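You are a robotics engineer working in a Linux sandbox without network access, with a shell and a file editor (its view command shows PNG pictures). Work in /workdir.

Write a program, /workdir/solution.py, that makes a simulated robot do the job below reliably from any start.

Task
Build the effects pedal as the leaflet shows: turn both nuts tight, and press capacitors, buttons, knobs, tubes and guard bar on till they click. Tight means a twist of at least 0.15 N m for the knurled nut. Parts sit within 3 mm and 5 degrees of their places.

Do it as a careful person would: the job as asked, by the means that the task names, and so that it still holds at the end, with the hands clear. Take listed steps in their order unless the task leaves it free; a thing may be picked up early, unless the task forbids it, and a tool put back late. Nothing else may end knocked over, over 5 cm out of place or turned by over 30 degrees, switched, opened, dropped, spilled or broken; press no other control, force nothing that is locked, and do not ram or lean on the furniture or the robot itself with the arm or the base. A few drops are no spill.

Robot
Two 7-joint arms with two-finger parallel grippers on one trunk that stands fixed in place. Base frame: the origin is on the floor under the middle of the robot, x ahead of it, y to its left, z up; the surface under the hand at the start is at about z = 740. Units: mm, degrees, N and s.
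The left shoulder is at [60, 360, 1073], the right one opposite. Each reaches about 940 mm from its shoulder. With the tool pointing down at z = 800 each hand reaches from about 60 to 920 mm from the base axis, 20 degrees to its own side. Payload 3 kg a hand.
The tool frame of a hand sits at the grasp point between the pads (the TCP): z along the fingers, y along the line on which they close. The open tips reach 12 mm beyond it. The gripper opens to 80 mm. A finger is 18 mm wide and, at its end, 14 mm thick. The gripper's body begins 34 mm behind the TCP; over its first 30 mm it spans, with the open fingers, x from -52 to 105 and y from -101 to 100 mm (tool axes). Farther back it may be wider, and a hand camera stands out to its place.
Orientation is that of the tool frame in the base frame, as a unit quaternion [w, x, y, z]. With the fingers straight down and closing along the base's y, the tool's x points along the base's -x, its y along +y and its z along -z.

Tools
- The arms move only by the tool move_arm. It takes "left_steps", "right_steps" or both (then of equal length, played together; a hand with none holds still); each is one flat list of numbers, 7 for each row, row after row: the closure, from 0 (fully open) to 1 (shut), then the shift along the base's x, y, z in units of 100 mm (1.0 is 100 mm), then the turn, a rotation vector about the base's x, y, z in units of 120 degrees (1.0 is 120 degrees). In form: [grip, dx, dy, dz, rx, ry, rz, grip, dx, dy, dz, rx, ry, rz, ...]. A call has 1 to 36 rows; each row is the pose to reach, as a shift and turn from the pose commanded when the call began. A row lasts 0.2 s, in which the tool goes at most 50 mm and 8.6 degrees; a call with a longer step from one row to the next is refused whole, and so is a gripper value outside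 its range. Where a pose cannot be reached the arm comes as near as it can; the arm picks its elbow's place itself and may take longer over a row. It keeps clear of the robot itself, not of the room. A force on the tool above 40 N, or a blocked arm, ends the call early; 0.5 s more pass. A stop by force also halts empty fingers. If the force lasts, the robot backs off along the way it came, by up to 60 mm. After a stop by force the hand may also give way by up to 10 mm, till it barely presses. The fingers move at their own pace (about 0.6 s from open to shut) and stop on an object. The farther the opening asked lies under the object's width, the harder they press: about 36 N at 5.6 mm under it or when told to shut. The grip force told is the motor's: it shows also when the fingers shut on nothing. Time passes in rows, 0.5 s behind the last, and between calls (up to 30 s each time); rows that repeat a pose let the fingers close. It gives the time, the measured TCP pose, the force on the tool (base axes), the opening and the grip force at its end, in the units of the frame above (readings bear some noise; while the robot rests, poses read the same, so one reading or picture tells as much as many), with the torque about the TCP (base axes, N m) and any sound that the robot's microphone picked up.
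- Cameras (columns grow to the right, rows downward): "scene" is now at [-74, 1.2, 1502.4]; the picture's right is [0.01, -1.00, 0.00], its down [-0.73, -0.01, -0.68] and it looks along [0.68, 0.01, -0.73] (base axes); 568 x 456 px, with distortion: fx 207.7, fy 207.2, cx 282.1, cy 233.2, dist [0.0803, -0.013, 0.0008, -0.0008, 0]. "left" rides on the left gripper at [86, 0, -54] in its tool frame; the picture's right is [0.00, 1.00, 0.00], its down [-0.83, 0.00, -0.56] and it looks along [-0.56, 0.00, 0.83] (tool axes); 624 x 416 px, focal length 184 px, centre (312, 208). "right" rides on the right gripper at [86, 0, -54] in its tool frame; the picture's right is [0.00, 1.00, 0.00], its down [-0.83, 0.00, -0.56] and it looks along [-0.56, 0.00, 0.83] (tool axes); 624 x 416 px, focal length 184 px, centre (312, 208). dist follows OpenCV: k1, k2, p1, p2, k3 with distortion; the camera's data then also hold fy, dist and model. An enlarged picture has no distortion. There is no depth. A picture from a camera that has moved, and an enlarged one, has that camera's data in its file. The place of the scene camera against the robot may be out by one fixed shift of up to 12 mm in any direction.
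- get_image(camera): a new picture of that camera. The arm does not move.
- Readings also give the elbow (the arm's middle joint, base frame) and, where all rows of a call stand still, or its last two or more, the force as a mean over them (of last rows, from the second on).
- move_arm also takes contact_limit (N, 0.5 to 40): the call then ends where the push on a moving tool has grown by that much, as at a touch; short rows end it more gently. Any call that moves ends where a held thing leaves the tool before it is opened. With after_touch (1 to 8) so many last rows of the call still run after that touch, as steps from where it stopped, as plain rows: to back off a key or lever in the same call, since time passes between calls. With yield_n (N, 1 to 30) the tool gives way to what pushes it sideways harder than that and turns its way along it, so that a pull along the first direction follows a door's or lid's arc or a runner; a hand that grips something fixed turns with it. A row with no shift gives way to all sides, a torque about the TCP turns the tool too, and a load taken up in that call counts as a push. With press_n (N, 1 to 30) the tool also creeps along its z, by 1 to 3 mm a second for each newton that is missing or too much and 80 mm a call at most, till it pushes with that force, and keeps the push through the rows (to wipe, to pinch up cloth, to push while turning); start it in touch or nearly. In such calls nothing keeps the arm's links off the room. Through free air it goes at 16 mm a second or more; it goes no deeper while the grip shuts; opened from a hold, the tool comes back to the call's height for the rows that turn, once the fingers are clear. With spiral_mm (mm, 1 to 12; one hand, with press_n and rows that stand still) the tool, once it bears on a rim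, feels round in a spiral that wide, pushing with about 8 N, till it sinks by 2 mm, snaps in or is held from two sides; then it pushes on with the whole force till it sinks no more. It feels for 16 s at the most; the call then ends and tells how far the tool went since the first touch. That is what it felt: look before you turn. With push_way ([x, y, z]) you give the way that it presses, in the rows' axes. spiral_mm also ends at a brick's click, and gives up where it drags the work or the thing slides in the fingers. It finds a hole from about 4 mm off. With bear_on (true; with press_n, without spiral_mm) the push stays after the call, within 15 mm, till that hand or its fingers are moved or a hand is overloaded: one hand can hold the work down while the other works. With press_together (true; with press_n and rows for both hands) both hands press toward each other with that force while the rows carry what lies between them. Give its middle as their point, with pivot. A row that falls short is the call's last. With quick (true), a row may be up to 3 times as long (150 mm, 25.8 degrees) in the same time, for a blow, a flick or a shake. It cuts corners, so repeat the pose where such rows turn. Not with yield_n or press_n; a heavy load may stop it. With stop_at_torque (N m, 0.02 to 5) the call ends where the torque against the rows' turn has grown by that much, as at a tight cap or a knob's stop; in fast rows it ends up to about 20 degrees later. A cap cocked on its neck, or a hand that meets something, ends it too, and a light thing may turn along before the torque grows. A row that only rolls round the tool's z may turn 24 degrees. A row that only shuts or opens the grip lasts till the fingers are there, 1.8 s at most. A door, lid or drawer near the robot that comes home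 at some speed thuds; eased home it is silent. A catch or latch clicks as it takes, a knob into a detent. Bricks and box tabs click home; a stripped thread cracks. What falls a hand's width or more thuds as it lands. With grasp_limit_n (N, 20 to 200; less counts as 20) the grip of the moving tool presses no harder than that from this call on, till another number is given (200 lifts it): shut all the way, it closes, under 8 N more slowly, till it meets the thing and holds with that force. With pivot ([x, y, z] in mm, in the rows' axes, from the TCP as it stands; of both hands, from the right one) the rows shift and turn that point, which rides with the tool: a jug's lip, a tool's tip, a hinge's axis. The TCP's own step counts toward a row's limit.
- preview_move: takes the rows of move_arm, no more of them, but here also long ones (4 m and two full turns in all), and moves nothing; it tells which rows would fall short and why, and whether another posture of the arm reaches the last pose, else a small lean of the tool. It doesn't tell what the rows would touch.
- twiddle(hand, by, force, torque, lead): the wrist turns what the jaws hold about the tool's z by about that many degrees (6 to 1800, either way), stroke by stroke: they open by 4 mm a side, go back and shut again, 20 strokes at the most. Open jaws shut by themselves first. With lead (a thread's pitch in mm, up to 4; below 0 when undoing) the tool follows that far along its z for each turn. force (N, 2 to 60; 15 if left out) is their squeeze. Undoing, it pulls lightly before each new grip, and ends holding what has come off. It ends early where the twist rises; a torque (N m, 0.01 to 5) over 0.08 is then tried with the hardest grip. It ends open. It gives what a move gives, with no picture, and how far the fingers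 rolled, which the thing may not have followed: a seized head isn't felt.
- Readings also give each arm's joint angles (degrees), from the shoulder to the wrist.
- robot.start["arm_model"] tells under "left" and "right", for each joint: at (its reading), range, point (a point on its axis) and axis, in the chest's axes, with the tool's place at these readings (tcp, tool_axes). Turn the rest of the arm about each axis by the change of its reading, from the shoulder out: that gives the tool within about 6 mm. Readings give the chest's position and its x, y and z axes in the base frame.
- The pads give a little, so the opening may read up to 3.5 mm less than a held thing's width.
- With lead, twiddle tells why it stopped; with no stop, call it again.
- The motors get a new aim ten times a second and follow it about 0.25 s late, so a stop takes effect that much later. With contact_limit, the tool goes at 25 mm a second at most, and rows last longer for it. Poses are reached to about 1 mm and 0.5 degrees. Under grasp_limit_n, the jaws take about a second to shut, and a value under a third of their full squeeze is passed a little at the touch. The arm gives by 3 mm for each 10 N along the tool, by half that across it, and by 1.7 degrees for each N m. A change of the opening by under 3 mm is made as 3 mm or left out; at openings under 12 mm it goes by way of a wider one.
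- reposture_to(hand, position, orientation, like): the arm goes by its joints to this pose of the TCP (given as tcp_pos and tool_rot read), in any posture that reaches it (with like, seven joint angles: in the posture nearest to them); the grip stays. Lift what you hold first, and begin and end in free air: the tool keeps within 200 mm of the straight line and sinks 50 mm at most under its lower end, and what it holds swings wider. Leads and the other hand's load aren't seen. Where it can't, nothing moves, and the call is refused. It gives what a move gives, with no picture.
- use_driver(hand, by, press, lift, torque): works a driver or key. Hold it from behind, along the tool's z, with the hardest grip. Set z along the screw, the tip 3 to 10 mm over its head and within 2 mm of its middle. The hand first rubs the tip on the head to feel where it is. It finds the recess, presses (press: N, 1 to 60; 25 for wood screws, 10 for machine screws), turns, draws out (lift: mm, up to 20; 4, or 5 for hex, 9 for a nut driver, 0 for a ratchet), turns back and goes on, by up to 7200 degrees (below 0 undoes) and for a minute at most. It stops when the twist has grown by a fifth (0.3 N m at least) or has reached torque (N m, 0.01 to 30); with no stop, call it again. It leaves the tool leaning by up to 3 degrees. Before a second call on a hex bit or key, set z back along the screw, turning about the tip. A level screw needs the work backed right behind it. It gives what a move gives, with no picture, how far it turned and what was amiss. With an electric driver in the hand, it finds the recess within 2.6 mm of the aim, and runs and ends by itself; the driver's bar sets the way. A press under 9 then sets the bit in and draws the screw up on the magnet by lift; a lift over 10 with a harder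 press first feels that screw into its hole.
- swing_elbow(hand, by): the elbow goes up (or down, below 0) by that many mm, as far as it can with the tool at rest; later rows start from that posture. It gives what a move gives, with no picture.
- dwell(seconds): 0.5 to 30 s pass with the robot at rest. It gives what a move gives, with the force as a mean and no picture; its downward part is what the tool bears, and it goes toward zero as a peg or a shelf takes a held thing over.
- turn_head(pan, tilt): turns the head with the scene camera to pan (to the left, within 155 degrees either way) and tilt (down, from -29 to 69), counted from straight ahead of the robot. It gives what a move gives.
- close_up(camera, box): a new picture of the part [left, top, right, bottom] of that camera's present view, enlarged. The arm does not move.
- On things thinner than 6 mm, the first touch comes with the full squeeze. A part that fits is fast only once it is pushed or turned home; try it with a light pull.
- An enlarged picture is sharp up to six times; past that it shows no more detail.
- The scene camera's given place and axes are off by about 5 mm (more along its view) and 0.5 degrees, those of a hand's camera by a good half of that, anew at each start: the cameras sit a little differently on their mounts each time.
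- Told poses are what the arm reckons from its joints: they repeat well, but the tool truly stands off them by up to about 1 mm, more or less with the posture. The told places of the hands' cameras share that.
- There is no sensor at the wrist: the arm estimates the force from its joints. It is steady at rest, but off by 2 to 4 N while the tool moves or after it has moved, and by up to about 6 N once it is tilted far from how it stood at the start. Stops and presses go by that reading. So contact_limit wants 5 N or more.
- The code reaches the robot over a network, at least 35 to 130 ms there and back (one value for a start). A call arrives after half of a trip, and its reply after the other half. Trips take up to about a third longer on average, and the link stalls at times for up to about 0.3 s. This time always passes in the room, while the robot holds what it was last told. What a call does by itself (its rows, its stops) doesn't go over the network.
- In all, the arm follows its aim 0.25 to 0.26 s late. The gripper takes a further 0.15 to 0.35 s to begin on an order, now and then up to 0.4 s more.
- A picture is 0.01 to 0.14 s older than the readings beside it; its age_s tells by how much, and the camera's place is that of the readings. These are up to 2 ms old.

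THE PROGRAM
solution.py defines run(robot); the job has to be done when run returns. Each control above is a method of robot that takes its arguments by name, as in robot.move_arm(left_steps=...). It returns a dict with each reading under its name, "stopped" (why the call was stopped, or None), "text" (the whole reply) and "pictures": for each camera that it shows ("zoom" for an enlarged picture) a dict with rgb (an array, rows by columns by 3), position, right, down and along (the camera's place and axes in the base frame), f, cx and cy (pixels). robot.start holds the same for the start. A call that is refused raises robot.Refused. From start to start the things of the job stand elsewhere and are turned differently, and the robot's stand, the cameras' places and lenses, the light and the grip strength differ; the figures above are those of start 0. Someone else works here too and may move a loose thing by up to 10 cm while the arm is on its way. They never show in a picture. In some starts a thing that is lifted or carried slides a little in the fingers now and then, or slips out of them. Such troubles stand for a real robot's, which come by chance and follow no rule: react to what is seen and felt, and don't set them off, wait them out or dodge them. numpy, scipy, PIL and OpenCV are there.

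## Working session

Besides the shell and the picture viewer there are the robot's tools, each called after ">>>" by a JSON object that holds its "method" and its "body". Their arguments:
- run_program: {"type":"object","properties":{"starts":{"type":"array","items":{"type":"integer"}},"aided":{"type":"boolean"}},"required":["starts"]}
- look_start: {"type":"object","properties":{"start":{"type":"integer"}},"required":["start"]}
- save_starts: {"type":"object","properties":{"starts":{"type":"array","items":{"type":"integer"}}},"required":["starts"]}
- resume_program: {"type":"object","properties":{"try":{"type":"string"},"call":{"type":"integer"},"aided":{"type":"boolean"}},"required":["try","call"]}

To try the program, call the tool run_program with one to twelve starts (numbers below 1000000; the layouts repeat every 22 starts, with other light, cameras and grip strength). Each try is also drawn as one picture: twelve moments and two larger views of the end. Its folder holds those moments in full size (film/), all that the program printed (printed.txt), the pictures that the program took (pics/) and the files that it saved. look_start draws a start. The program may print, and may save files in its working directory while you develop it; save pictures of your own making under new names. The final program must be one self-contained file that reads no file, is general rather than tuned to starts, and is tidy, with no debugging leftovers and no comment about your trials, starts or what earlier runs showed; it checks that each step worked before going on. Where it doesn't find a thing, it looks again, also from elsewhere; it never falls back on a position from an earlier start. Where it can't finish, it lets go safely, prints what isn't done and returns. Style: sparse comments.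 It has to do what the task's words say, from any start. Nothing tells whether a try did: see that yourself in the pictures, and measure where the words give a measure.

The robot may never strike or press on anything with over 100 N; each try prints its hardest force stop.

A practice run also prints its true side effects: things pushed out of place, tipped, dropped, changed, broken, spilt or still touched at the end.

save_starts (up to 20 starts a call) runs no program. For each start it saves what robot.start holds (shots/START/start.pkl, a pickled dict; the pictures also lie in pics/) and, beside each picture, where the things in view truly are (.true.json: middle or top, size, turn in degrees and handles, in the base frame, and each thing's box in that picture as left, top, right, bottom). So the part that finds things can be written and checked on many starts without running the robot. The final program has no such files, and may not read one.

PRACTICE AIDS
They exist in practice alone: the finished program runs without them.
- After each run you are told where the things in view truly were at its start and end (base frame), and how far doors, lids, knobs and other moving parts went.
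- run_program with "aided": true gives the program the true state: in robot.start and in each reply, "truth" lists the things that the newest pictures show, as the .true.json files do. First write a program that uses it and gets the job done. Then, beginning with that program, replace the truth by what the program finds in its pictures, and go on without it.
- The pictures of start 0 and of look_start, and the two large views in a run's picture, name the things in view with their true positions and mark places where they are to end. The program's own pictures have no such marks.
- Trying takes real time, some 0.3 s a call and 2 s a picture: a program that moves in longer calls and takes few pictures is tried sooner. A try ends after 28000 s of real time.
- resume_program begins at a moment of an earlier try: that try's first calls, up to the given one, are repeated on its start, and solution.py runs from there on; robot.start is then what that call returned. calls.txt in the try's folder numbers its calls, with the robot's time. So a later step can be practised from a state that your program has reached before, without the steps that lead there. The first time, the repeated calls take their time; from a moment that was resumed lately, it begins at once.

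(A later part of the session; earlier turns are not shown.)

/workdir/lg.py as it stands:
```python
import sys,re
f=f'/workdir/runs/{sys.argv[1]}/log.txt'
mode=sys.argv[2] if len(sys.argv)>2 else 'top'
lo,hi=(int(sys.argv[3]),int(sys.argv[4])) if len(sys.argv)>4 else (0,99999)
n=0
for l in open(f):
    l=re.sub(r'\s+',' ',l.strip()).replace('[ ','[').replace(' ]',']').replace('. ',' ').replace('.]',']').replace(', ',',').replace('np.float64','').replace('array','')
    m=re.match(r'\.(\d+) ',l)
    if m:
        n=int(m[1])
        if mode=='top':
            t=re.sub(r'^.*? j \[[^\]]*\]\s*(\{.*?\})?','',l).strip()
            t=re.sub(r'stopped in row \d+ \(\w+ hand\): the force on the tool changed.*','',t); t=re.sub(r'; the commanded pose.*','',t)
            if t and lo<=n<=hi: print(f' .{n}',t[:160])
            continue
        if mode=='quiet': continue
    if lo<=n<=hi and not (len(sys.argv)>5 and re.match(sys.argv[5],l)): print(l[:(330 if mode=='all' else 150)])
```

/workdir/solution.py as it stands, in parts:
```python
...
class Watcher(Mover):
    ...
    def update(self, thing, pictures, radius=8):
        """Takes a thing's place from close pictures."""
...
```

```bash
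cd /workdir; python lg.py 012_start0 all 258 280 | cut -c1-260; echo; python lg.py 012_start5 all 196 216 | cut -c1-260; echo; python lg.py 012_start9 all 252 272 | cut -c1-260
```

```text
.259 move r [619.7,-10.5,844.8] F [-0.1,1.2,-0.7] w 22.9 j [13,38,20,101,-17,44,-77]
load 69 nut 0.94 0.71 [0.1 0 -0.1 0.1 0.1 -0] TRUE d [-0.4 -0.9 -1] tilt 0 yaw 171.0
pedal [67,70] 0.75 1.25 [0.2 0.4 0 -0 0 -0.2] z 0.36
member base 0.75 1.5 [0.3 0.1 -0 -0 0 -0.1]
.262 move r [620.3,-9.6,834.0] F [-0.3,-0.3,-0.5] w 22.9 j [13,39,20,100,-18,43,-76]
.263 move r [620.0,-9.9,835.0] F [0.1,-0.6,-0.3] w 22.9 j [13,39,20,100,-17,43,-76]
.264 move r [620.1,-9.8,835.1] F [0.1,-0.6,-0.3] w 22.9 j [13,39,20,100,-17,43,-76]
.265 move r [620.7,-9.5,824.0] F [-1.5,-0.9,0.9] w 22.9 j [13,40,19,100,-18,42,-76] {'contact_limit': 7} stopped in row 6 (right hand): the force on the tool changed by as much as was asked; the commanded pose now lies on the row's line,as far along as the too
lower nut [0.4 0.2 11.7] False
.267 move r [615.8,-11.1,818.0] F [-0.4,1.2,1.6] w 22.3 j [13,40,19,102,-18,40,-74] {'press_n': 12,'push_way': [0,0,-1],'spiral_mm': 3} the right tool went since the first touch: [-4.2,-1.9,-0.4] stopped in row 4 (right hand): it sank and bears again,or is hel
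SPIRAL [-4.5 -1.4 5.7] False
.268 twid r [614.9,-10.6,816.0] F [0.6,-1.0,-0.5] w 35.7 j [41,38,-10,102,11,38,86] {'by': 720,'lead': 1,'torque': 0.3} fingers rolled: 720.0 strokes: 5
nut above [-5.4 -0.9 3.7] 35.7
.269 move r [620.5,-9.5,815.6] F [-0.5,-0.9,-0.4] w 35.7 j [41,39,-10,101,11,39,86]
.270 twid r [618.4,-8.4,812.7] F [0.8,-0.3,-0.9] w 34.8 j [40,39,-9,101,10,38,88] {'by': 720,'lead': 1,'torque': 0.3} fingers rolled: 720.0 strokes: 5
nut above [-1.9 1.3 0.4] 34.8
.271 move r [620.2,-9.8,816.3] F [0.4,-0.8,-1.6] w 34.8 j [40,39,-9,101,10,38,88]
.272 twid r [618.3,-8.7,815.0] F [0.7,-1.6,-2.1] w 34.5 j [40,39,-8,102,10,38,88] {'by': 720,'lead': 1,'torque': 0.3} fingers rolled: 720.0 strokes: 5
nut above [-2 1 2.7] 34.5
.273 move r [620.3,-9.9,814.8] F [-0.3,-1.8,-1.8] w 34.5 j [40,39,-8,101,10,38,88]
.274 twid r [620.6,-5.4,814.1] F [0.6,-1.1,0.4] w 0.0 j [27,39,5,101,-3,38,26] {'by': 720,'lead': 1,'torque': 0.3} fingers rolled: 162.0 strokes: 2 stopped: the grip shut on nothing
nut above [0.3 4.3 1.8] 0.0
.275 move r [620.5,-9.5,815.6] F [0.8,-0.2,-0.9] w 0.0 j [27,39,5,101,-3,38,25]
TROUBLE the nut slipped out of the right hand
.276 move r [620.3,-10.6,857.7] F [0.2,-1.1,-2.1] w 0.0 j [26,34,5,102,-2,42,25]
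.277 move r [637.7,-96.3,894.6] F [-0.7,0.5,-0.6] w 80.0 j [11,28,13,107,-9,45,-29]
pedal [72] 0.74 1.0 [11.6 0.8 -0.4 -0 0 -9.6] z -0.0
.279 move r [549.7,-560.0,969.5] F [0.7,0.6,-0.8] w 80.0 j [-14,4,-7,129,0,46,-22]
.280 move l [590.2,109.8,1059.3] F [0.0,0.6,-2.0] w 80.0 j [-87,-21,105,110,23,65,9]

.196 move l [667.3,41.6,844.3] F [-1.0,0.1,-1.7] w 22.1 j [12,41,17,94,-14,46,-98]
load 59 nut 0.96 0.69 [0 0 -0 -0 0.3 -0] TRUE d [1.4 0.2 -0] tilt 0 yaw 121.0
pedal [57,60] 0.73 1.75 [-0.1 -0 0.1 0 -0 0] z 0.15
member base 0.82 1.45 [-0.6 0.5 -0 -0 -0 -0.1]
.199 move l [666.0,41.3,835.5] F [-1.1,1.6,-1.0] w 22.1 j [12,42,17,93,-14,46,-98]
.200 move l [666.8,42.8,835.1] F [-1.2,1.3,-1.0] w 22.1 j [12,42,17,93,-14,46,-98]
.201 move l [666.7,41.7,835.2] F [-0.8,1.4,-1.4] w 22.1 j [12,42,17,93,-14,46,-98]
.202 move l [665.8,41.3,818.4] F [-1.2,1.5,-1.1] w 21.6 j [13,44,16,93,-15,45,-97] {'contact_limit': 7} stopped in row 9 (left hand): the force on the tool changed by as much as was asked; the commanded pose now lies on the row's line,as far along as the tool 
lower nut [-0.8 -0.8 5.7] False
.203 twid l [664.9,41.7,817.5] F [-0.3,0.8,-0.2] w 34.7 j [8,46,22,92,-21,48,-94] {'by': 720,'lead': 1,'torque': 0.3} fingers rolled: 720.0 strokes: 6
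nut above [-1.7 -0.4 4.8] 34.7
.204 move l [666.7,41.3,816.0] F [-0.2,1.5,-0.7] w 34.7 j [8,46,22,91,-21,48,-94]
.205 move l [666.6,42.5,816.2] F [0.5,1.7,-1.2] w 34.7 j [8,46,22,91,-21,48,-94]
.206 move l [666.6,42.6,816.1] F [0.5,1.7,-1.1] w 34.7 j [8,46,22,91,-21,48,-94]
.207 twid l [664.0,40.9,815.1] F [-1.1,-1.0,-2.0] w 34.7 j [7,47,24,91,-22,49,-93] {'by': 720,'lead': 1,'torque': 0.3} fingers rolled: 720.0 strokes: 6
nut above [-2.6 -1.2 2.4] 34.7
.208 move l [666.3,42.2,816.2] F [-1.1,-0.2,-2.2] w 34.7 j [7,47,24,90,-22,49,-93]
.209 move l [666.3,42.2,816.3] F [-1.1,-0.2,-2.3] w 34.7 j [7,47,24,90,-22,49,-93]
.210 move l [667.5,42.1,815.2] F [0.1,0.1,-2.4] w 34.7 j [7,47,24,90,-22,49,-93]
.211 twid l [663.6,41.4,814.5] F [0.7,-0.3,-1.4] w 34.7 j [7,47,24,91,-22,49,-94] {'by': 720,'lead': 1,'torque': 0.3} fingers rolled: 720.0 strokes: 6
nut above [-3 -0.7 1.8] 34.7
.212 move l [666.4,42.3,815.4] F [-0.3,0.0,-1.2] w 34.7 j [7,47,24,90,-22,50,-94]
.213 twid l [664.1,42.3,823.3] F [0.8,-0.6,-0.6] w 7.4 j [10,45,20,92,-17,48,-71] {'by': 720,'lead': 1,'torque': 0.3} fingers rolled: 190.0 strokes: 3 stopped: the grip shut on nothing
nut above [-2.5 0.2 10.6] 7.4
.214 move l [665.9,42.5,819.6] F [-6.8,2.1,7.9] w 10.8 j [10,45,20,91,-17,49,-71]
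TROUBLE the nut slipped out of the left hand
.215 move l [667.4,41.7,849.8] F [-1.5,0.4,-0.8] w 7.9 j [9,42,21,91,-17,51,-71] stopped in row 5 (left hand): the held thing left the tool; the commanded pose is now the measured one
.216 move l [697.7,28.3,894.9] F [0.3,0.7,-1.6] w 79.7 j [15,42,16,83,-12,55,-46]
pedal [61] 0.78 1.0 [2.3 1.2 -0.5 0 0 4.4] z -0.36

.254 move r [417.2,-61.9,834.2] F [1.2,0.1,1.6] w 22.4 j [21,13,16,143,-7,23,-132]
.255 move r [417.1,-61.9,834.1] F [1.4,0.8,0.5] w 22.4 j [21,13,16,143,-8,23,-131]
.256 move r [417.8,-61.4,834.7] F [1.2,0.5,-1.0] w 22.4 j [21,13,16,143,-7,23,-132]
.257 move r [417.0,-61.4,817.6] F [0.9,-0.3,1.5] w 22.4 j [22,16,15,143,-10,21,-130] {'contact_limit': 7} stopped in row 8 (right hand): the force on the tool changed by as much as was asked; the commanded pose now lies on the row's line,as far along as the to
lower nut [-0.4 0.3 5.8] False
.258 twid r [415.9,-62.6,816.8] F [0.6,0.2,-0.3] w 35.7 j [51,16,-10,143,10,21,35] {'by': 720,'lead': 1,'torque': 0.3} fingers rolled: 720.0 strokes: 5
nut above [-1.5 -0.9 5] 35.7
.259 move r [417.4,-61.8,815.0] F [-0.2,-0.2,-0.4] w 35.7 j [51,16,-10,143,10,21,34]
.260 twid r [415.4,-63.4,812.5] F [1.0,1.6,-1.4] w 34.7 j [50,16,-9,143,10,21,35] {'by': 720,'lead': 1,'torque': 0.3} fingers rolled: 720.0 strokes: 6
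nut above [-2 -1.7 0.7] 34.7
.261 move r [417.9,-62.4,815.1] F [0.7,1.6,-1.2] w 34.7 j [50,16,-9,143,10,21,35]
.262 move r [416.6,-61.2,815.0] F [0.9,1.2,-0.8] w 34.7 j [50,16,-9,143,10,21,35]
.263 move r [418.1,-62.1,815.2] F [0.8,2.0,-1.2] w 34.7 j [50,16,-9,143,10,21,35]
.264 twid r [414.8,-64.4,815.4] F [1.0,0.5,-0.8] w 34.3 j [52,16,-11,143,11,22,35] {'by': 720,'lead': 1,'torque': 0.3} fingers rolled: 720.0 strokes: 6
nut above [-2.6 -2.7 3.6] 34.3
.265 move r [417.1,-61.3,814.8] F [0.2,-0.8,-1.0] w 34.3 j [52,16,-11,142,11,22,35]
.266 move r [417.0,-61.4,814.7] F [0.2,-0.8,-1.0] w 34.3 j [52,16,-11,142,11,22,35]
.267 move r [417.9,-62.3,815.0] F [-0.1,-0.4,-0.7] w 34.3 j [52,16,-11,142,11,22,35]
.268 twid r [416.5,-58.8,811.8] F [-0.1,1.0,-0.2] w 0.0 j [50,17,-8,142,10,22,35] {'by': 720,'lead': 1,'torque': 0.3} fingers rolled: 41.0 strokes: 1 stopped: the grip shut on nothing
nut above [-0.9 2.9 -0] 0.0
.269 move r [416.9,-62.0,815.3] F [-0.5,1.3,-0.2] w 0.0 j [50,16,-9,142,10,22,35]
TROUBLE the nut slipped out of the right hand
.270 move r [417.3,-62.2,857.3] F [0.7,0.7,0.1] w 0.0 j [51,9,-10,143,6,28,38]
.271 move r [448.8,-49.5,895.8] F [-0.2,-0.1,0.3] w 79.9 j [40,8,-2,137,0,34,-41]
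pedal [69] 0.74 1.0 [-15.6 -2.2 -0.3 -0 0.1 -7.9] z -0.24
```

```bash
cd /workdir; for s in 0 1 5 9 10 12 13 14 16 17; do echo "== $s"; grep -h -E "twid|nut above" runs/012_start$s/log.txt | sed -E 's/\{.*\}//; s/ F \[[^]]*\]//' | paste - - | sed -E 's/ +/ /g; s/fingers rolled: //; s/stopped: the //' | cut -c1-190 | head -12; done
```

```text
== 0
 .232 twid r [619.4, -112.3, 816.6] w 34.8 j [35, 33, -12, 113, 12, 34, 76] 720.0 strokes: 5	nut above [-0.5 -0.4 5. ] 34.8
 .236 twid r [618.8, -113.0, 813.5] w 34.8 j [36, 33, -12, 113, 12, 33, 76] 720.0 strokes: 5	nut above [-1.1 -1.1 1.9] 34.8
 .238 twid r [619.5, -113.4, 811.7] w 34.8 j [35, 33, -11, 114, 13, 32, 76] 720.0 strokes: 5	nut above [-0.4 -1.5 0.1] 34.8
 .240 twid r [619.6, -113.5, 814.6] w 34.2 j [27, 32, -4, 114, 5, 31, 41] 318.0 strokes: 4 twist at the wrist rose to the torque asked for	nut above [-0.3 -1.6 3. ] 34.2
 .268 twid r [614.9, -10.6, 816.0] w 35.7 j [41, 38, -10, 102, 11, 38, 86] 720.0 strokes: 5	nut above [-5.4 -0.9 3.7] 35.7
 .270 twid r [618.4, -8.4, 812.7] w 34.8 j [40, 39, -9, 101, 10, 38, 88] 720.0 strokes: 5	nut above [-1.9 1.3 0.4] 34.8
 .272 twid r [618.3, -8.7, 815.0] w 34.5 j [40, 39, -8, 102, 10, 38, 88] 720.0 strokes: 5	nut above [-2. 1. 2.7] 34.5
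 .274 twid r [620.6, -5.4, 814.1] w 0.0 j [27, 39, 5, 101, -3, 38, 26] 162.0 strokes: 2 grip shut on nothing	nut above [0.3 4.3 1.8] 0.0
== 1
 .309 twid r [561.4, -12.1, 815.7] w 36.3 j [41, 32, -7, 113, 9, 34, 59] 720.0 strokes: 5	nut above [ 0. -0.3 4.5] 36.3
 .311 twid r [561.0, -12.4, 813.8] w 37.1 j [41, 33, -7, 113, 11, 34, 58] 720.0 strokes: 5	nut above [-0.4 -0.6 2.6] 37.1
 .315 twid r [561.4, -12.7, 813.6] w 36.6 j [40, 32, -6, 113, 11, 33, 58] 720.0 strokes: 5	nut above [ 0. -0.9 2.4] 36.6
 .319 twid r [561.3, -11.8, 813.8] w 34.6 j [11, 35, 23, 113, -18, 35, -70] 86.0 strokes: 3 twist at the wrist rose to the torque asked for	nut above [-0.1 0. 2.6] 34.6
 .346 twid l [563.1, 92.3, 815.7] w 34.7 j [-15, 37, 42, 119, -40, 38, -112] 720.0 strokes: 6	nut above [-0.2 0.6 4.7] 34.7
 .350 twid l [562.1, 92.4, 812.2] w 34.9 j [-10, 35, 37, 120, -36, 36, -115] 720.0 strokes: 6	nut above [-1.2 0.7 1.2] 34.9
 .354 twid l [559.0, 92.7, 813.8] w 34.7 j [-9, 34, 36, 120, -33, 36, -116] 720.0 strokes: 6	nut above [-4.3 1. 2.8] 34.7
 .358 twid l [559.7, 92.4, 816.9] w 34.4 j [5, 29, 22, 122, -20, 32, -50] 455.0 strokes: 9 twist at the wrist rose to the torque asked for	nut above [-3.6 0.7 5.9] 34.4
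== 5
 .203 twid l [664.9, 41.7, 817.5] w 34.7 j [8, 46, 22, 92, -21, 48, -94] 720.0 strokes: 6	nut above [-1.7 -0.4 4.8] 34.7
 .207 twid l [664.0, 40.9, 815.1] w 34.7 j [7, 47, 24, 91, -22, 49, -93] 720.0 strokes: 6	nut above [-2.6 -1.2 2.4] 34.7
 .211 twid l [663.6, 41.4, 814.5] w 34.7 j [7, 47, 24, 91, -22, 49, -94] 720.0 strokes: 6	nut above [-3. -0.7 1.8] 34.7
 .213 twid l [664.1, 42.3, 823.3] w 7.4 j [10, 45, 20, 92, -17, 48, -71] 190.0 strokes: 3 grip shut on nothing	nut above [-2.5 0.2 10.6] 7.4
 .624 twid r [664.9, -69.9, 816.2] w 34.7 j [39, 41, -14, 98, 14, 41, 96] 720.0 strokes: 5	nut above [-0. 0.6 4.6] 34.7
 .628 twid r [664.9, -70.2, 813.3] w 34.7 j [37, 42, -13, 97, 12, 42, 97] 720.0 strokes: 5	nut above [-0. 0.3 1.7] 34.7
 .632 twid r [664.9, -69.4, 814.1] w 34.6 j [37, 42, -13, 97, 12, 42, 98] 720.0 strokes: 5	nut above [-0. 1.1 2.5] 34.6
 .634 twid r [665.1, -70.1, 813.9] w 34.7 j [23, 41, 2, 97, -2, 41, 25] 339.0 strokes: 4 twist at the wrist rose to the torque asked for	nut above [0.2 0.4 2.3] 34.7
== 9
 .222 twid r [417.0, 40.4, 817.5] w 34.7 j [53, 23, -4, 130, 5, 26, 61] 720.0 strokes: 5	nut above [-3.8 -1.2 4.7] 34.7
 .226 twid r [420.6, 42.8, 812.7] w 34.7 j [54, 24, -5, 129, 6, 25, 62] 720.0 strokes: 5	nut above [-0.2 1.2 -0.1] 34.7
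 .228 twid r [419.8, 42.5, 814.3] w 34.7 j [55, 24, -6, 129, 6, 25, 62] 720.0 strokes: 5	nut above [-1. 0.9 1.5] 34.7
 .232 twid r [420.4, 42.5, 816.6] w 34.7 j [39, 24, 7, 129, -6, 26, -12] 338.0 strokes: 4 twist at the wrist rose to the torque asked for	nut above [-0.4 0.9 3.8] 34.7
 .258 twid r [415.9, -62.6, 816.8] w 35.7 j [51, 16, -10, 143, 10, 21, 35] 720.0 strokes: 5	nut above [-1.5 -0.9 5. ] 35.7
 .260 twid r [415.4, -63.4, 812.5] w 34.7 j [50, 16, -9, 143, 10, 21, 35] 720.0 strokes: 6	nut above [-2. -1.7 0.7] 34.7
 .264 twid r [414.8, -64.4, 815.4] w 34.3 j [52, 16, -11, 143, 11, 22, 35] 720.0 strokes: 6	nut above [-2.6 -2.7 3.6] 34.3
 .268 twid r [416.5, -58.8, 811.8] w 0.0 j [50, 17, -8, 142, 10, 22, 35] 41.0 strokes: 1 grip shut on nothing	nut above [-0.9 2.9 -0. ] 0.0
== 10
 .231 twid r [722.0, 36.7, 816.6] w 34.5 j [29, 59, 2, 62, -1, 57, 60] 720.0 strokes: 5	nut above [-0.7 0.1 4. ] 34.5
 .235 twid r [722.3, 36.2, 814.8] w 34.5 j [31, 59, -1, 63, 2, 56, 59] 720.0 strokes: 5	nut above [-0.4 -0.4 2.2] 34.5
 .239 twid r [721.3, 37.0, 813.3] w 34.5 j [32, 59, -2, 63, 4, 55, 58] 720.0 strokes: 5	nut above [-1.4 0.4 0.7] 34.5
 .243 twid r [722.6, 35.9, 815.3] w 33.9 j [33, 59, -4, 63, 6, 56, 72] 2.0 strokes: 2 twist at the wrist rose to the torque asked for	nut above [-0.1 -0.7 2.7] 33.9
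 .272 twid l [719.9, 140.4, 817.2] w 36.8 j [2, 46, 19, 90, -20, 46, -103] 720.0 strokes: 6	nut above [-2. -1.2 5.4] 36.8
 .274 twid l [719.1, 139.4, 813.3] w 36.0 j [0, 47, 22, 89, -23, 48, -102] 720.0 strokes: 6	nut above [-2.8 -2.2 1.5] 36.0
 .276 twid l [719.4, 139.8, 814.1] w 34.5 j [0, 48, 22, 89, -24, 49, -101] 720.0 strokes: 6	nut above [-2.5 -1.8 2.3] 34.5
 .280 twid l [721.3, 142.2, 814.7] w 34.2 j [2, 47, 20, 88, -22, 49, -90] 41.0 strokes: 2 twist at the wrist rose to the torque asked for	nut above [-0.6 0.6 2.9] 34.2
== 12
 .281 twid l [718.8, 42.4, 816.0] w 34.9 j [12, 52, 17, 78, -18, 52, -115] 720.0 strokes: 5	nut above [-1.5 0. 4.2] 34.9
 .285 twid l [718.5, 42.3, 814.3] w 34.9 j [9, 54, 22, 77, -23, 53, -112] 720.0 strokes: 5	nut above [-1.8 -0.1 2.5] 34.9
 .289 twid l [719.1, 41.9, 815.2] w 34.6 j [9, 54, 22, 76, -24, 55, -112] 720.0 strokes: 6	nut above [-1.2 -0.5 3.4] 34.6
 .293 twid l [719.6, 42.6, 816.0] w 34.6 j [19, 52, 9, 76, -10, 53, -37] 152.0 strokes: 4 twist at the wrist rose to the torque asked for	nut above [-0.7 0.2 4.2] 34.6
 .320 twid r [720.3, -62.4, 817.4] w 34.6 j [31, 49, -9, 82, 10, 48, 78] 720.0 strokes: 5	nut above [ 0.4 -0.1 6.2] 34.6
 .324 twid r [719.6, -62.8, 812.6] w 34.9 j [30, 49, -8, 83, 10, 47, 78] 720.0 strokes: 5	nut above [-0.3 -0.5 1.4] 34.9
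 .328 twid r [719.7, -63.1, 814.1] w 34.6 j [30, 49, -8, 83, 10, 46, 77] 720.0 strokes: 5	nut above [-0.2 -0.8 2.9] 34.6
 .332 twid r [718.8, -61.4, 813.7] w 34.0 j [13, 50, 13, 83, -11, 47, -27] 297.0 strokes: 4 twist at the wrist rose to the torque asked for	nut above [-1.1 0.9 2.5] 34.0
== 13
 .301 twid l [719.8, 41.8, 817.5] w 34.6 j [12, 52, 17, 78, -19, 52, -86] 720.0 strokes: 6	nut above [-0.2 0.2 4.3] 34.6
 .305 twid l [720.3, 41.3, 815.6] w 34.6 j [12, 53, 18, 77, -20, 52, -86] 720.0 strokes: 6	nut above [ 0.3 -0.3 2.4] 34.6
 .309 twid l [719.7, 41.8, 816.0] w 34.6 j [12, 53, 18, 77, -21, 52, -86] 720.0 strokes: 6	nut above [-0.3 0.2 2.8] 34.6
 .313 twid l [720.0, 41.5, 816.6] w 34.6 j [11, 53, 20, 77, -22, 53, -92] 187.0 strokes: 4 twist at the wrist rose to the torque asked for	nut above [-0. -0.1 3.4] 34.6
 .358 twid r [716.5, -62.2, 816.4] w 35.6 j [35, 49, -14, 82, 13, 48, 94] 720.0 strokes: 5	nut above [-0.3 -0.1 4.3] 35.6
 .360 twid r [716.8, -62.6, 811.9] w 34.9 j [34, 50, -13, 82, 12, 48, 95] 720.0 strokes: 5	nut above [-0. -0.5 -0.2] 34.9
 .364 twid r [716.8, -62.8, 813.0] w 34.6 j [34, 50, -12, 82, 12, 49, 95] 720.0 strokes: 5	nut above [-0. -0.7 0.9] 34.6
 .366 twid r [716.6, -63.0, 814.9] w 34.6 j [12, 50, 15, 81, -16, 50, -48] 381.0 strokes: 6 twist at the wrist rose to the torque asked for	nut above [-0.2 -0.9 2.8] 34.6
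== 14
 .254 twid l [567.3, -61.8, 819.8] w 34.6 j [13, 43, 29, 99, -27, 44, -109] 720.0 strokes: 6	nut above [-5.1 0.5 6.4] 34.6
 .258 twid l [566.0, -61.6, 815.9] w 34.6 j [11, 45, 31, 99, -30, 45, -108] 720.0 strokes: 6	nut above [-6.4 0.7 2.5] 34.6
 .262 twid l [564.6, -61.4, 815.6] w 34.6 j [11, 44, 31, 100, -31, 44, -108] 720.0 strokes: 6	nut above [-7.8 0.9 2.2] 34.6
 .266 twid l [573.8, -62.4, 815.0] w 0.0 j [7, 47, 36, 98, -36, 46, -134] 21.0 strokes: 1 grip shut on nothing	nut above [ 1.4 -0.1 1.6] 0.0
== 16
 .268 twid r [665.7, -14.6, 817.8] w 34.5 j [32, 44, -3, 91, 2, 44, 73] 720.0 strokes: 5	nut above [-1.2 -1. 5. ] 34.5
 .270 twid r [666.0, -14.8, 813.3] w 34.8 j [34, 45, -6, 89, 4, 45, 73] 720.0 strokes: 5	nut above [-0.9 -1.2 0.5] 34.8
 .274 twid r [667.2, -15.5, 814.2] w 34.5 j [34, 45, -6, 89, 5, 46, 72] 720.0 strokes: 5	nut above [ 0.3 -1.9 1.4] 34.5
 .277 twid r [665.9, -17.0, 817.0] w 34.2 j [9, 48, 24, 88, -24, 49, -82] 365.0 strokes: 6 twist at the wrist rose to the torque asked for	nut above [-1. -3.4 4.2] 34.2
 .304 twid l [664.7, 86.6, 816.8] w 34.8 j [6, 41, 19, 100, -21, 41, -113] 720.0 strokes: 6	nut above [-0.9 -0.5 4.8] 34.8
 .308 twid l [664.0, 87.1, 813.4] w 34.8 j [1, 43, 25, 99, -27, 42, -109] 720.0 strokes: 6	nut above [-1.6 -0. 1.4] 34.8
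 .310 twid l [664.2, 87.1, 814.7] w 34.5 j [0, 43, 26, 99, -29, 43, -109] 720.0 strokes: 6	nut above [-1.4 -0. 2.7] 34.5
 .312 twid l [663.7, 87.0, 815.5] w 34.2 j [5, 41, 20, 100, -23, 41, -77] 141.0 strokes: 4 twist at the wrist rose to the torque asked for	nut above [-1.9 -0.1 3.5] 34.2
== 17
 .232 twid l [665.9, -12.4, 815.2] w 34.7 j [12, 50, 23, 86, -22, 48, -77] 720.0 strokes: 6	nut above [-0.9 -0.4 3.8] 34.7
 .234 twid l [663.4, -12.4, 812.9] w 34.7 j [13, 49, 22, 86, -21, 47, -79] 720.0 strokes: 6	nut above [-3.4 -0.4 1.5] 34.7
 .238 twid l [662.6, -13.5, 811.8] w 35.0 j [13, 49, 22, 87, -21, 46, -80] 720.0 strokes: 6	nut above [-4.2 -1.5 0.4] 35.0
 .242 twid l [662.6, -13.4, 815.6] w 34.5 j [6, 52, 31, 86, -30, 49, -127] 232.0 strokes: 4 twist at the wrist rose to the torque asked for	nut above [-4.2 -1.4 4.2] 34.5
 .271 twid r [665.3, 90.6, 815.7] w 34.7 j [22, 57, 20, 70, -20, 55, -52] 720.0 strokes: 6	nut above [ 0.1 -0.8 4. ] 34.7
 .273 twid r [664.8, 90.4, 812.1] w 34.7 j [23, 57, 19, 70, -19, 54, -53] 720.0 strokes: 6	nut above [-0.4 -1. 0.4] 34.7
 .276 twid r [664.0, 90.1, 813.5] w 34.5 j [23, 57, 19, 70, -18, 55, -53] 720.0 strokes: 7	nut above [-1.2 -1.3 1.8] 34.5
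 .280 twid r [665.1, 91.1, 814.6] w 34.7 j [20, 59, 24, 69, -24, 56, -87] 205.0 strokes: 4 twist at the wrist rose to the torque asked for	nut above [-0.1 -0.3 2.9] 34.7
```

```bash
cd /workdir; ls dev runs | head -120; cat build.py; sed -n 250,260p runs/012_start14/calls.txt | cut -c1-200; python lg.py 012_start14 all 245 268 | cut -c1-250; ls runs/012_start14
```

```text
dev:
c1.py
c2.py
c3.py
c4.py
c5.py
c6.py
c7.py
e1.py
e2.py
e3.py
h1.py
k1.py
k2.py
k3.py
k4.py
lib.py
m1.py
m2.py
m3.py
m4.py
meas.py
mini.py
mounts.pkl
mshow.py
p1.py
p2.py
s1.py
s2.py
s3.py
s4.py
s5.py
show.py
v1.py
v2.py
v3.py
v4.py
x1.py

runs:
003_start0
004_start0
005_start0
006_start14
007_start0
007_start1
007_start10
007_start11
007_start13
007_start17
007_start18
007_start2
007_start3
007_start8
007_start9
008_start1
008_start14
008_start5
009_start1
009_start14
009_start5
010_start0
010_start13
010_start14
010_start2
010_start5
010_start9
011_start2
011_start9
012_start0
012_start1
012_start10
012_start12
012_start13
012_start14
012_start16
012_start17
012_start5
012_start9
import sys,glob,re
final='--final' in sys.argv
extra=[a for a in sys.argv[1:] if a.endswith('.py')]
out=''
for f in sorted(glob.glob('/workdir/src/*.py')):
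    if final and 'dev' in f: continue
    out+=open(f).read()
for f in extra: out+='\n'+open(f).read()
if final: out=''.join(l for l in out.splitlines(True) if '#DEV' not in l)
else: out+="\nDEV['live']=True\n"
compile(out,'solution.py','exec')
open('/workdir/solution.py','w').write(out); print(len(out.splitlines()),'lines')
250 418.1 s move_arm
251 419.7 s move_arm
252 419.8 s close_up
253 424.1 s move_arm
254 474.3 s twiddle
255 475.3 s move_arm
256 476.3 s move_arm
257 477.3 s move_arm
258 528.5 s twiddle
259 529.5 s move_arm
260 530.5 s move_arm
.245 move l [572.2,-62.4,845.3] F [-2.0,-0.7,-2.3] w 21.2 j [21,38,20,99,-17,44,-115]
load 73 nut 0.95 0.68 [-0.2 -0 0.2 0 0.2 -0] TRUE d [1.2 0.9 -0.3] tilt 1 yaw -142.0
pedal [71,74] 0.74 1.43 [0 0.3 -0.1 -0 -0 0.1] z -0.07
member base 0.76 2.0 [-0.1 -0.2 -0 0 -0 0.1]
.248 move l [571.8,-62.8,836.1] F [-1.3,-2.5,-0.3] w 21.2 j [21,39,20,99,-16,44,-115]
.249 move l [573.2,-61.8,836.0] F [-2.0,-2.8,-0.4] w 21.2 j [21,40,20,99,-16,44,-115]
.250 move l [571.9,-62.8,836.1] F [-1.5,-2.6,0.1] w 21.2 j [21,39,19,99,-17,44,-115]
.251 move l [572.4,-62.0,826.5] F [-1.3,-1.7,-1.5] w 21.2 j [21,40,19,99,-17,43,-114] {'contact_limit': 7} stopped in row 5 (left hand): the force on the tool changed by as much as was asked; the commanded pose now lies on the row's line,as far along
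lower nut [-0 0.3 13.1] False
.253 move l [569.6,-61.8,820.6] F [0.3,-2.8,0.5] w 21.2 j [21,41,19,100,-18,42,-114] {'press_n': 12,'push_way': [0,0,-1],'spiral_mm': 3} the left tool went since the first touch: [-3.1,0.6,-5.8] stopped in row 4 (left hand): it sank and bears again,o
SPIRAL [-2.8 0.5 7.2] False
.254 twid l [567.3,-61.8,819.8] F [-3.6,-2.3,-1.5] w 34.6 j [13,43,29,99,-27,44,-109] {'by': 720,'lead': 1,'torque': 0.3} fingers rolled: 720.0 strokes: 6
nut above [-5.1 0.5 6.4] 34.6
.255 move l [571.9,-61.9,816.0] F [-4.8,-0.4,-1.5] w 34.6 j [13,44,28,98,-27,44,-110]
.256 move l [573.1,-62.1,817.1] F [-4.7,-0.3,-1.5] w 34.6 j [13,44,28,98,-27,45,-110]
.257 move l [571.6,-62.9,817.1] F [-4.5,0.1,-0.9] w 34.6 j [13,44,28,98,-27,45,-109]
.258 twid l [566.0,-61.6,815.9] F [-2.3,-0.5,-1.3] w 34.6 j [11,45,31,99,-30,45,-108] {'by': 720,'lead': 1,'torque': 0.3} fingers rolled: 720.0 strokes: 6
nut above [-6.4 0.7 2.5] 34.6
.259 move l [572.9,-62.4,816.7] F [-2.3,-0.8,-0.7] w 34.6 j [11,45,31,97,-30,46,-109]
.260 move l [572.8,-62.3,816.6] F [-2.2,-0.9,-0.8] w 34.6 j [11,45,31,97,-30,46,-109]
.261 move l [572.3,-62.0,816.5] F [-2.3,-0.9,-0.9] w 34.6 j [11,45,31,98,-30,46,-109]
.262 twid l [564.6,-61.4,815.6] F [-1.5,-0.2,-1.7] w 34.6 j [11,44,31,100,-31,44,-108] {'by': 720,'lead': 1,'torque': 0.3} fingers rolled: 720.0 strokes: 6
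nut above [-7.8 0.9 2.2] 34.6
.263 move l [572.9,-62.1,816.3] F [-2.9,0.9,-2.1] w 34.6 j [11,45,31,98,-31,45,-109]
.264 move l [571.7,-62.0,817.3] F [-2.4,1.2,-1.8] w 34.6 j [11,45,31,98,-31,45,-109]
.265 move l [572.8,-62.9,816.2] F [-2.4,1.4,-0.3] w 34.6 j [11,45,31,98,-31,45,-109]
.266 twid l [573.8,-62.4,815.0] F [-2.2,-1.1,-0.7] w 0.0 j [7,47,36,98,-36,46,-134] {'by': 720,'lead': 1,'torque': 0.3} fingers rolled: 21.0 strokes: 1 stopped: the grip shut on nothing
nut above [1.4 -0.1 1.6] 0.0
.267 move l [573.3,-62.0,816.8] F [0.9,-2.2,-1.3] w 0.0 j [7,47,36,98,-36,46,-134]
TROUBLE the nut slipped out of the left hand
.268 move l [572.2,-61.2,858.7] F [-0.6,0.7,-0.5] w 0.0 j [5,43,38,99,-33,49,-135]
bench.pkl
calls.txt
film
film.png
index.pkl
log.txt
pics
printed.txt
solution.py
```

```bash
cd /workdir; cat dev/mini.py | head -60; cat > dev/n1.py <<'E'
import numpy as np, re
from scipy.spatial.transform import Rotation
def run(robot):
    S=dict(robot.start); h='left' if S['left_width']<30 else 'right'
    def truth():
        r=robot.get_image(camera=h); out=[]
        for t in r.get('truth') or []:
            if ('nut' in t['name'] and t['centre'][2]>790) or 'base' in t['name'] or 'cover' in t['name']: out.append((t['name'][:9],t['centre'],t['yaw']))
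        return out
    def show(tag,r,tr=False):
        S.update(r)
        ex=[l[:110] for l in r['text'].split('\n') if not l.startswith(('left_','right_','chest','head','t:','stops so far'))]
        print(tag,r['t'],r[h+'_tcp_pos'],'F',r[h+'_contact_force'],'M',r[h+'_moment'][2],'w',r[h+'_width'],'g',r[h+'_grip_force'],'j7',r[h+'_joint angles'][6],*ex,truth() if tr else '',flush=True)
    home=np.array(S[h+'_tcp_pos'])
    def roll(tag,deg,per,grip,dz=0,tr=False,**o):
        n=max(2,int(np.ceil(abs(deg)/per))); d=(home-np.array(S[h+'_tcp_pos']))*[1,1,0]
        rows=[]
        for k in range(1,n+1): rows+=[grip,*(d/100),dz*k/n/100,0,0,-deg*k/n/120]
        r=robot.move_arm(**{h+'_steps':[float(v) for v in rows]},**o); show(tag,r,tr); return r
    j=lambda:S[h+'_joint angles'][6]
    OP=1-34/80
    print(truth())
    j0=j()
    for k in range(18):
        r=roll('turn',170,12,1,-0.47,tr=True,stop_at_torque=0.1,grasp_limit_n=20)
        if r['stopped']: 
            if k>5: break
        roll('open',0,1,OP)
        roll('back',j0-j(),23,OP)
        roll('shut',0,1,1,grasp_limit_n=20)
    roll('open',0,1,OP,tr=True); roll('back',j0-j(),23,OP); roll('shut',0,1,1,grasp_limit_n=200)
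    rows=[1,0,0,0,0,0,0]*4
    show('press',robot.move_arm(**{h+'_steps':rows},press_n=20,push_way=[0,0,-1]),True)
    for k in range(25):
        r=roll('slow',4,1,1,tr=True,press_n=20,push_way=[0,0,-1])
        if 'crack' in r['text']: break
E
cp dev/n1.py solution.py
```

```text
import numpy as np, pickle, time
from scipy.spatial.transform import Rotation as Rot
def quat_R(q): return Rot.from_quat([q[1],q[2],q[3],q[0]]).as_matrix()
def rot(axis,deg):
    a=np.array(axis,float); return Rot.from_rotvec(a/np.linalg.norm(a)*np.radians(deg)).as_matrix()
DOWN=np.diag([-1.,1,-1])
def down(yaw=0): return rot([0,0,1],yaw)@DOWN
class Bot:
    def __init__(s,robot):
        s.r=robot; s.st=dict(robot.start); s.grip={'left':0.,'right':0.}; s.shots=[]
    def upd(s,r):
        s.st.update({k:v for k,v in r.items() if k not in('pictures',)}); return r
    def pose(s,h): return np.array(s.st[h+'_tcp_pos'],float),quat_R(s.st[h+'_tool_rot'])
    def go(s,h,p=None,R=None,grip=None,step=40,astep=8,hold=1,**kw):
        p0,R0=s.pose(h)
        p=p0 if p is None else np.array(p,float); R=R0 if R is None else R
        if grip is not None: s.grip[h]=grip
        d=p-p0; w=Rot.from_matrix(R@R0.T).as_rotvec(degrees=True)
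        n=int(max(1,np.ceil(np.linalg.norm(d)/step),np.ceil(np.linalg.norm(w)/astep)))
        rows=[[s.grip[h],*(d*min(1,k/n)/100),*(w*min(1,k/n)/120)] for k in range(1,n+1+hold)]
        r=s.upd(s.r.move_arm(**{h+'_steps':[float(x) for r in rows for x in r]},**kw))
        return r
    def zoom(s,cam,point,z=3,name=''):
        if cam=='scene': c=s.r.start['pictures']['scene']; pos=c['position']; A=np.array([c['right'],c['down'],c['along']]); f,cx,cy=c['f'],c['cx'],c['cy']; H,W=c['rgb'].shape[:2]
        else:
            p,R=s.pose(cam); pos=p+R@[86,0,-54]; A=np.array([[0,1,0],[-.828,0,-.561],[-.561,0,.828]])@R.T
            c=s.r.start['pictures'][cam]; f,cx,cy=c['f'],c['cx'],c['cy']; H,W=c['rgb'].shape[:2]
        v=A@(np.array(point)-pos); u=cx+f*v[0]/v[2]; w=cy+f*v[1]/v[2]
        bw,bh=W/z,H/z
        l=np.clip(u-bw/2,0,W-bw); t=np.clip(w-bh/2,0,H-bh)
        r=s.r.close_up(camera=cam,box=[int(round(l)),int(round(t)),int(round(l+bw)),int(round(t+bh))])
        pic=dict(r['pictures']['zoom']); pic['name']=name; pic['cam']=cam; pic['truth']=r.get('truth')
        pic['left']=s.pose('left'); pic['rightp']=s.pose('right')
        s.shots.append(pic); return pic
    def save(s): pickle.dump(s.shots,open('shots.pkl','wb'))
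```

>>> {"method": "resume_program", "body": {"try": "012_start14", "call": 253, "aided": true}}

```text
start 14: the program crashed; ended at 424 s after 2 calls; force stops 0; side effects: fuzz nut0 is still touched; picture: runs/013_start14/film.png
truly, at the start (base frame, mm): circuit board middle [500.0, 235.0, 778.0], turned -90.0 degrees; transformer middle [426.0, 60.0, 761.0], turned 135.0 degrees; pedal cover middle [640.0, 235.0, 772.0], turned -90.0 degrees; blue capacitor middle [557.0, 128.0, 756.0], turned 40.0 degrees; blue capacitor middle [639.0, -190.0, 756.0], turned 91.0 degrees; knurled nut middle [457.0, 120.0, 754.0], turned -40.0 degrees; knurled nut middle [704.0, -94.0, 754.0], turned 100.0 degrees; foot button middle [428.0, -43.0, 756.0], turned 3.0 degrees; foot button middle [703.0, -8.0, 756.0], turned -161.0 degrees; cream knob middle [731.0, -226.0, 757.0], turned 178.0 degrees; yellow knob middle [416.0, -233.0, 757.0], turned -129.0 degrees; teal knob middle [732.0, 129.0, 757.0], turned -60.0 degrees; amplifier tube middle [591.0, -241.0, 759.0], turned 3.0 degrees; amplifier tube middle [498.0, -247.0, 759.0], turned 88.0 degrees; guard bar middle [690.0, -240.0, 783.0], turned -90.0 degrees; pedal base middle [605.0, -10.0, 783.0], turned -90.0 degrees
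truly, at the end (base frame, mm): circuit board middle [632.0, -10.0, 787.0], turned -90.0 degrees; pedal cover middle [606.0, -10.0, 778.0], turned -90.0 degrees; blue capacitor middle [646.0, 43.0, 779.0], turned 50.0 degrees; knurled nut middle [569.0, -62.0, 808.0], turned -142.0 degrees; knurled nut middle [704.0, -94.0, 754.0], turned 100.0 degrees; foot button middle [428.0, -43.0, 756.0], turned 3.0 degrees; foot button middle [703.0, -8.0, 756.0], turned -161.0 degrees; cream knob middle [731.0, -226.0, 757.0], turned 178.0 degrees; yellow knob middle [416.0, -233.0, 757.0], turned -129.0 degrees; teal knob middle [732.0, 129.0, 757.0], turned -60.0 degrees; amplifier tube middle [591.0, -241.0, 759.0], turned 3.0 degrees; amplifier tube middle [498.0, -247.0, 759.0], turned 88.0 degrees; guard bar middle [690.0, -240.0, 783.0], turned -90.0 degrees; pedal base middle [605.0, -10.0, 783.0], turned -90.0 degrees; pedal kit board middle [585.0, -10.0, 749.0], turned -90.0 degrees; leaflet middle [904.0, -20.0, 873.0], turned -95.0 degrees
[('pedal cov', [606.0, -10.0, 778.0], -90.0), ('knurled n', [569.0, -62.0, 808.0], -142.0), ('pedal bas', [605.0, -10.0, 783.0], -90.0)]
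Traceback (most recent call last):
  File "solution.py", line 25, in run
    r=roll('turn',170,12,1,-0.47,tr=True,stop_at_torque=0.1,grasp_limit_n=20)
  File "solution.py", line 19, in roll
    r=robot.move_arm(**{h+'_steps':[float(v) for v in rows]},**o); show(tag,r,tr); return r
Refused: steps must hold 7 numbers for each row
```

```bash
cd /workdir; sed -i 's|rows+=\[grip,\*(d/100),|rows+=[grip,*(d[:2]/100),|' dev/n1.py; cp dev/n1.py solution.py
```

```text
(no output)
```

>>> {"method": "resume_program", "body": {"try": "012_start14", "call": 253, "aided": true}}

```text
start 14: the program ran to its end; ended at 542 s after 147 calls; force stops 0; side effects: fuzz nut0 is still touched; picture: runs/014_start14/film.png
truly, at the start (base frame, mm): circuit board middle [500.0, 235.0, 778.0], turned -90.0 degrees; transformer middle [426.0, 60.0, 761.0], turned 135.0 degrees; pedal cover middle [640.0, 235.0, 772.0], turned -90.0 degrees; blue capacitor middle [557.0, 128.0, 756.0], turned 40.0 degrees; blue capacitor middle [639.0, -190.0, 756.0], turned 91.0 degrees; knurled nut middle [457.0, 120.0, 754.0], turned -40.0 degrees; knurled nut middle [704.0, -94.0, 754.0], turned 100.0 degrees; foot button middle [428.0, -43.0, 756.0], turned 3.0 degrees; foot button middle [703.0, -8.0, 756.0], turned -161.0 degrees; cream knob middle [731.0, -226.0, 757.0], turned 178.0 degrees; yellow knob middle [416.0, -233.0, 757.0], turned -129.0 degrees; teal knob middle [732.0, 129.0, 757.0], turned -60.0 degrees; amplifier tube middle [591.0, -241.0, 759.0], turned 3.0 degrees; amplifier tube middle [498.0, -247.0, 759.0], turned 88.0 degrees; guard bar middle [690.0, -240.0, 783.0], turned -90.0 degrees; pedal base middle [605.0, -10.0, 783.0], turned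 -90.0 degrees
truly, at the end (base frame, mm): circuit board middle [633.0, -10.0, 787.0], turned -91.0 degrees; pedal cover middle [607.0, -10.0, 778.0], turned -90.0 degrees; knurled nut middle [570.0, -62.0, 808.0], turned 96.0 degrees; knurled nut middle [704.0, -94.0, 754.0], turned 100.0 degrees; foot button middle [428.0, -43.0, 756.0], turned 3.0 degrees; foot button middle [703.0, -8.0, 756.0], turned -161.0 degrees; cream knob middle [731.0, -226.0, 757.0], turned 178.0 degrees; yellow knob middle [416.0, -233.0, 757.0], turned -129.0 degrees; amplifier tube middle [592.0, -241.0, 759.0], turned 3.0 degrees; amplifier tube middle [498.0, -247.0, 759.0], turned 88.0 degrees; guard bar middle [690.0, -240.0, 783.0], turned -90.0 degrees; pedal base middle [606.0, -10.0, 783.0], turned -90.0 degrees; pedal kit board middle [585.0, -10.0, 749.0], turned -90.0 degrees; leaflet middle [904.0, -20.0, 873.0], turned -95.0 degrees; purple plug middle [871.0, -567.0, 746.0], turned 90.0 degrees; purple plug middle [871.0, -532.0, 746.0], turned 90.0 degrees
0.0, -320.0] [('pedal cov', [607.0, -10.0, 778.0], -90.0), ('knurled n', [570.0, -62.0, 808.0], 96.0), ('pedal bas', [606.0, -10.0, 783.0], -90.0)]
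slow 537.2 [569.7, -62.2, 818.8] F [-1.6, 1.4, 16.8] M 0.13 w 21.2 g 38.9 j7 -208.7 left hand out of reach, approached as far as the arm can: row 1 (row 1: joint 7 at its end (1 is at the should left joints allow a turn about the tool's z of: [0.0, -320.0] [('pedal cov', [607.0, -10.0, 778.0], -90.0), ('knurled n', [570.0, -62.0, 808.0], 96.0), ('pedal bas', [606.0, -10.0, 783.0], -90.0)]
slow 538.1 [569.7, -62.2, 818.8] F [-1.7, 1.4, 16.8] M 0.12 w 21.2 g 39.3 j7 -208.7 left hand out of reach, approached as far as the arm can: row 1 (row 1: joint 7 at its end (1 is at the should left joints allow a turn about the tool's z of: [0.0, -320.0] [('pedal cov', [607.0, -10.0, 778.0], -90.0), ('knurled n', [570.0, -62.0, 808.0], 96.0), ('pedal bas', [606.0, -10.0, 783.0], -90.0)]
slow 539.0 [569.7, -62.2, 818.8] F [-1.7, 1.4, 16.8] M 0.13 w 21.2 g 38.7 j7 -208.7 left hand out of reach, approached as far as the arm can: row 1 (row 1: joint 7 at its end (1 is at the should left joints allow a turn about the tool's z of: [0.0, -320.0] [('pedal cov', [607.0, -10.0, 778.0], -90.0), ('knurled n', [570.0, -62.0, 808.0], 96.0), ('pedal bas', [606.0, -10.0, 783.0], -90.0)]
slow 540.0 [569.7, -62.3, 818.8] F [-1.6, 1.3, 16.8] M 0.13 w 21.2 g 39.3 j7 -208.7 left hand out of reach, approached as far as the arm can: row 1 (row 1: joint 7 at its end (1 is at the should left joints allow a turn about the tool's z of: [0.0, -320.0] [('pedal cov', [607.0, -10.0, 778.0], -90.0), ('knurled n', [570.0, -62.0, 808.0], 96.0), ('pedal bas', [606.0, -10.0, 783.0], -90.0)]
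slow 540.9 [569.7, -62.3, 818.8] F [-1.6, 1.3, 16.7] M 0.13 w 21.2 g 38.7 j7 -208.7 left hand out of reach, approached as far as the arm can: row 1 (row 1: joint 7 at its end (1 is at the should left joints allow a turn about the tool's z of: [0.0, -320.0] [('pedal cov', [607.0, -10.0, 778.0], -90.0), ('knurled n', [570.0, -62.0, 808.0], 96.0), ('pedal bas', [606.0, -10.0, 783.0], -90.0)]
slow 541.8 [569.7, -62.3, 818.8] F [-1.6, 1.3, 16.8] M 0.13 w 21.2 g 38.8 j7 -208.7 left hand out of reach, approached as far as the arm can: row 1 (row 1: joint 7 at its end (1 is at the should left joints allow a turn about the tool's z of: [0.0, -320.0] [('pedal cov', [607.0, -10.0, 778.0], -90.0), ('knurled n', [570.0, -62.0, 808.0], 96.0), ('pedal bas', [606.0, -10.0, 783.0], -90.0)]
```

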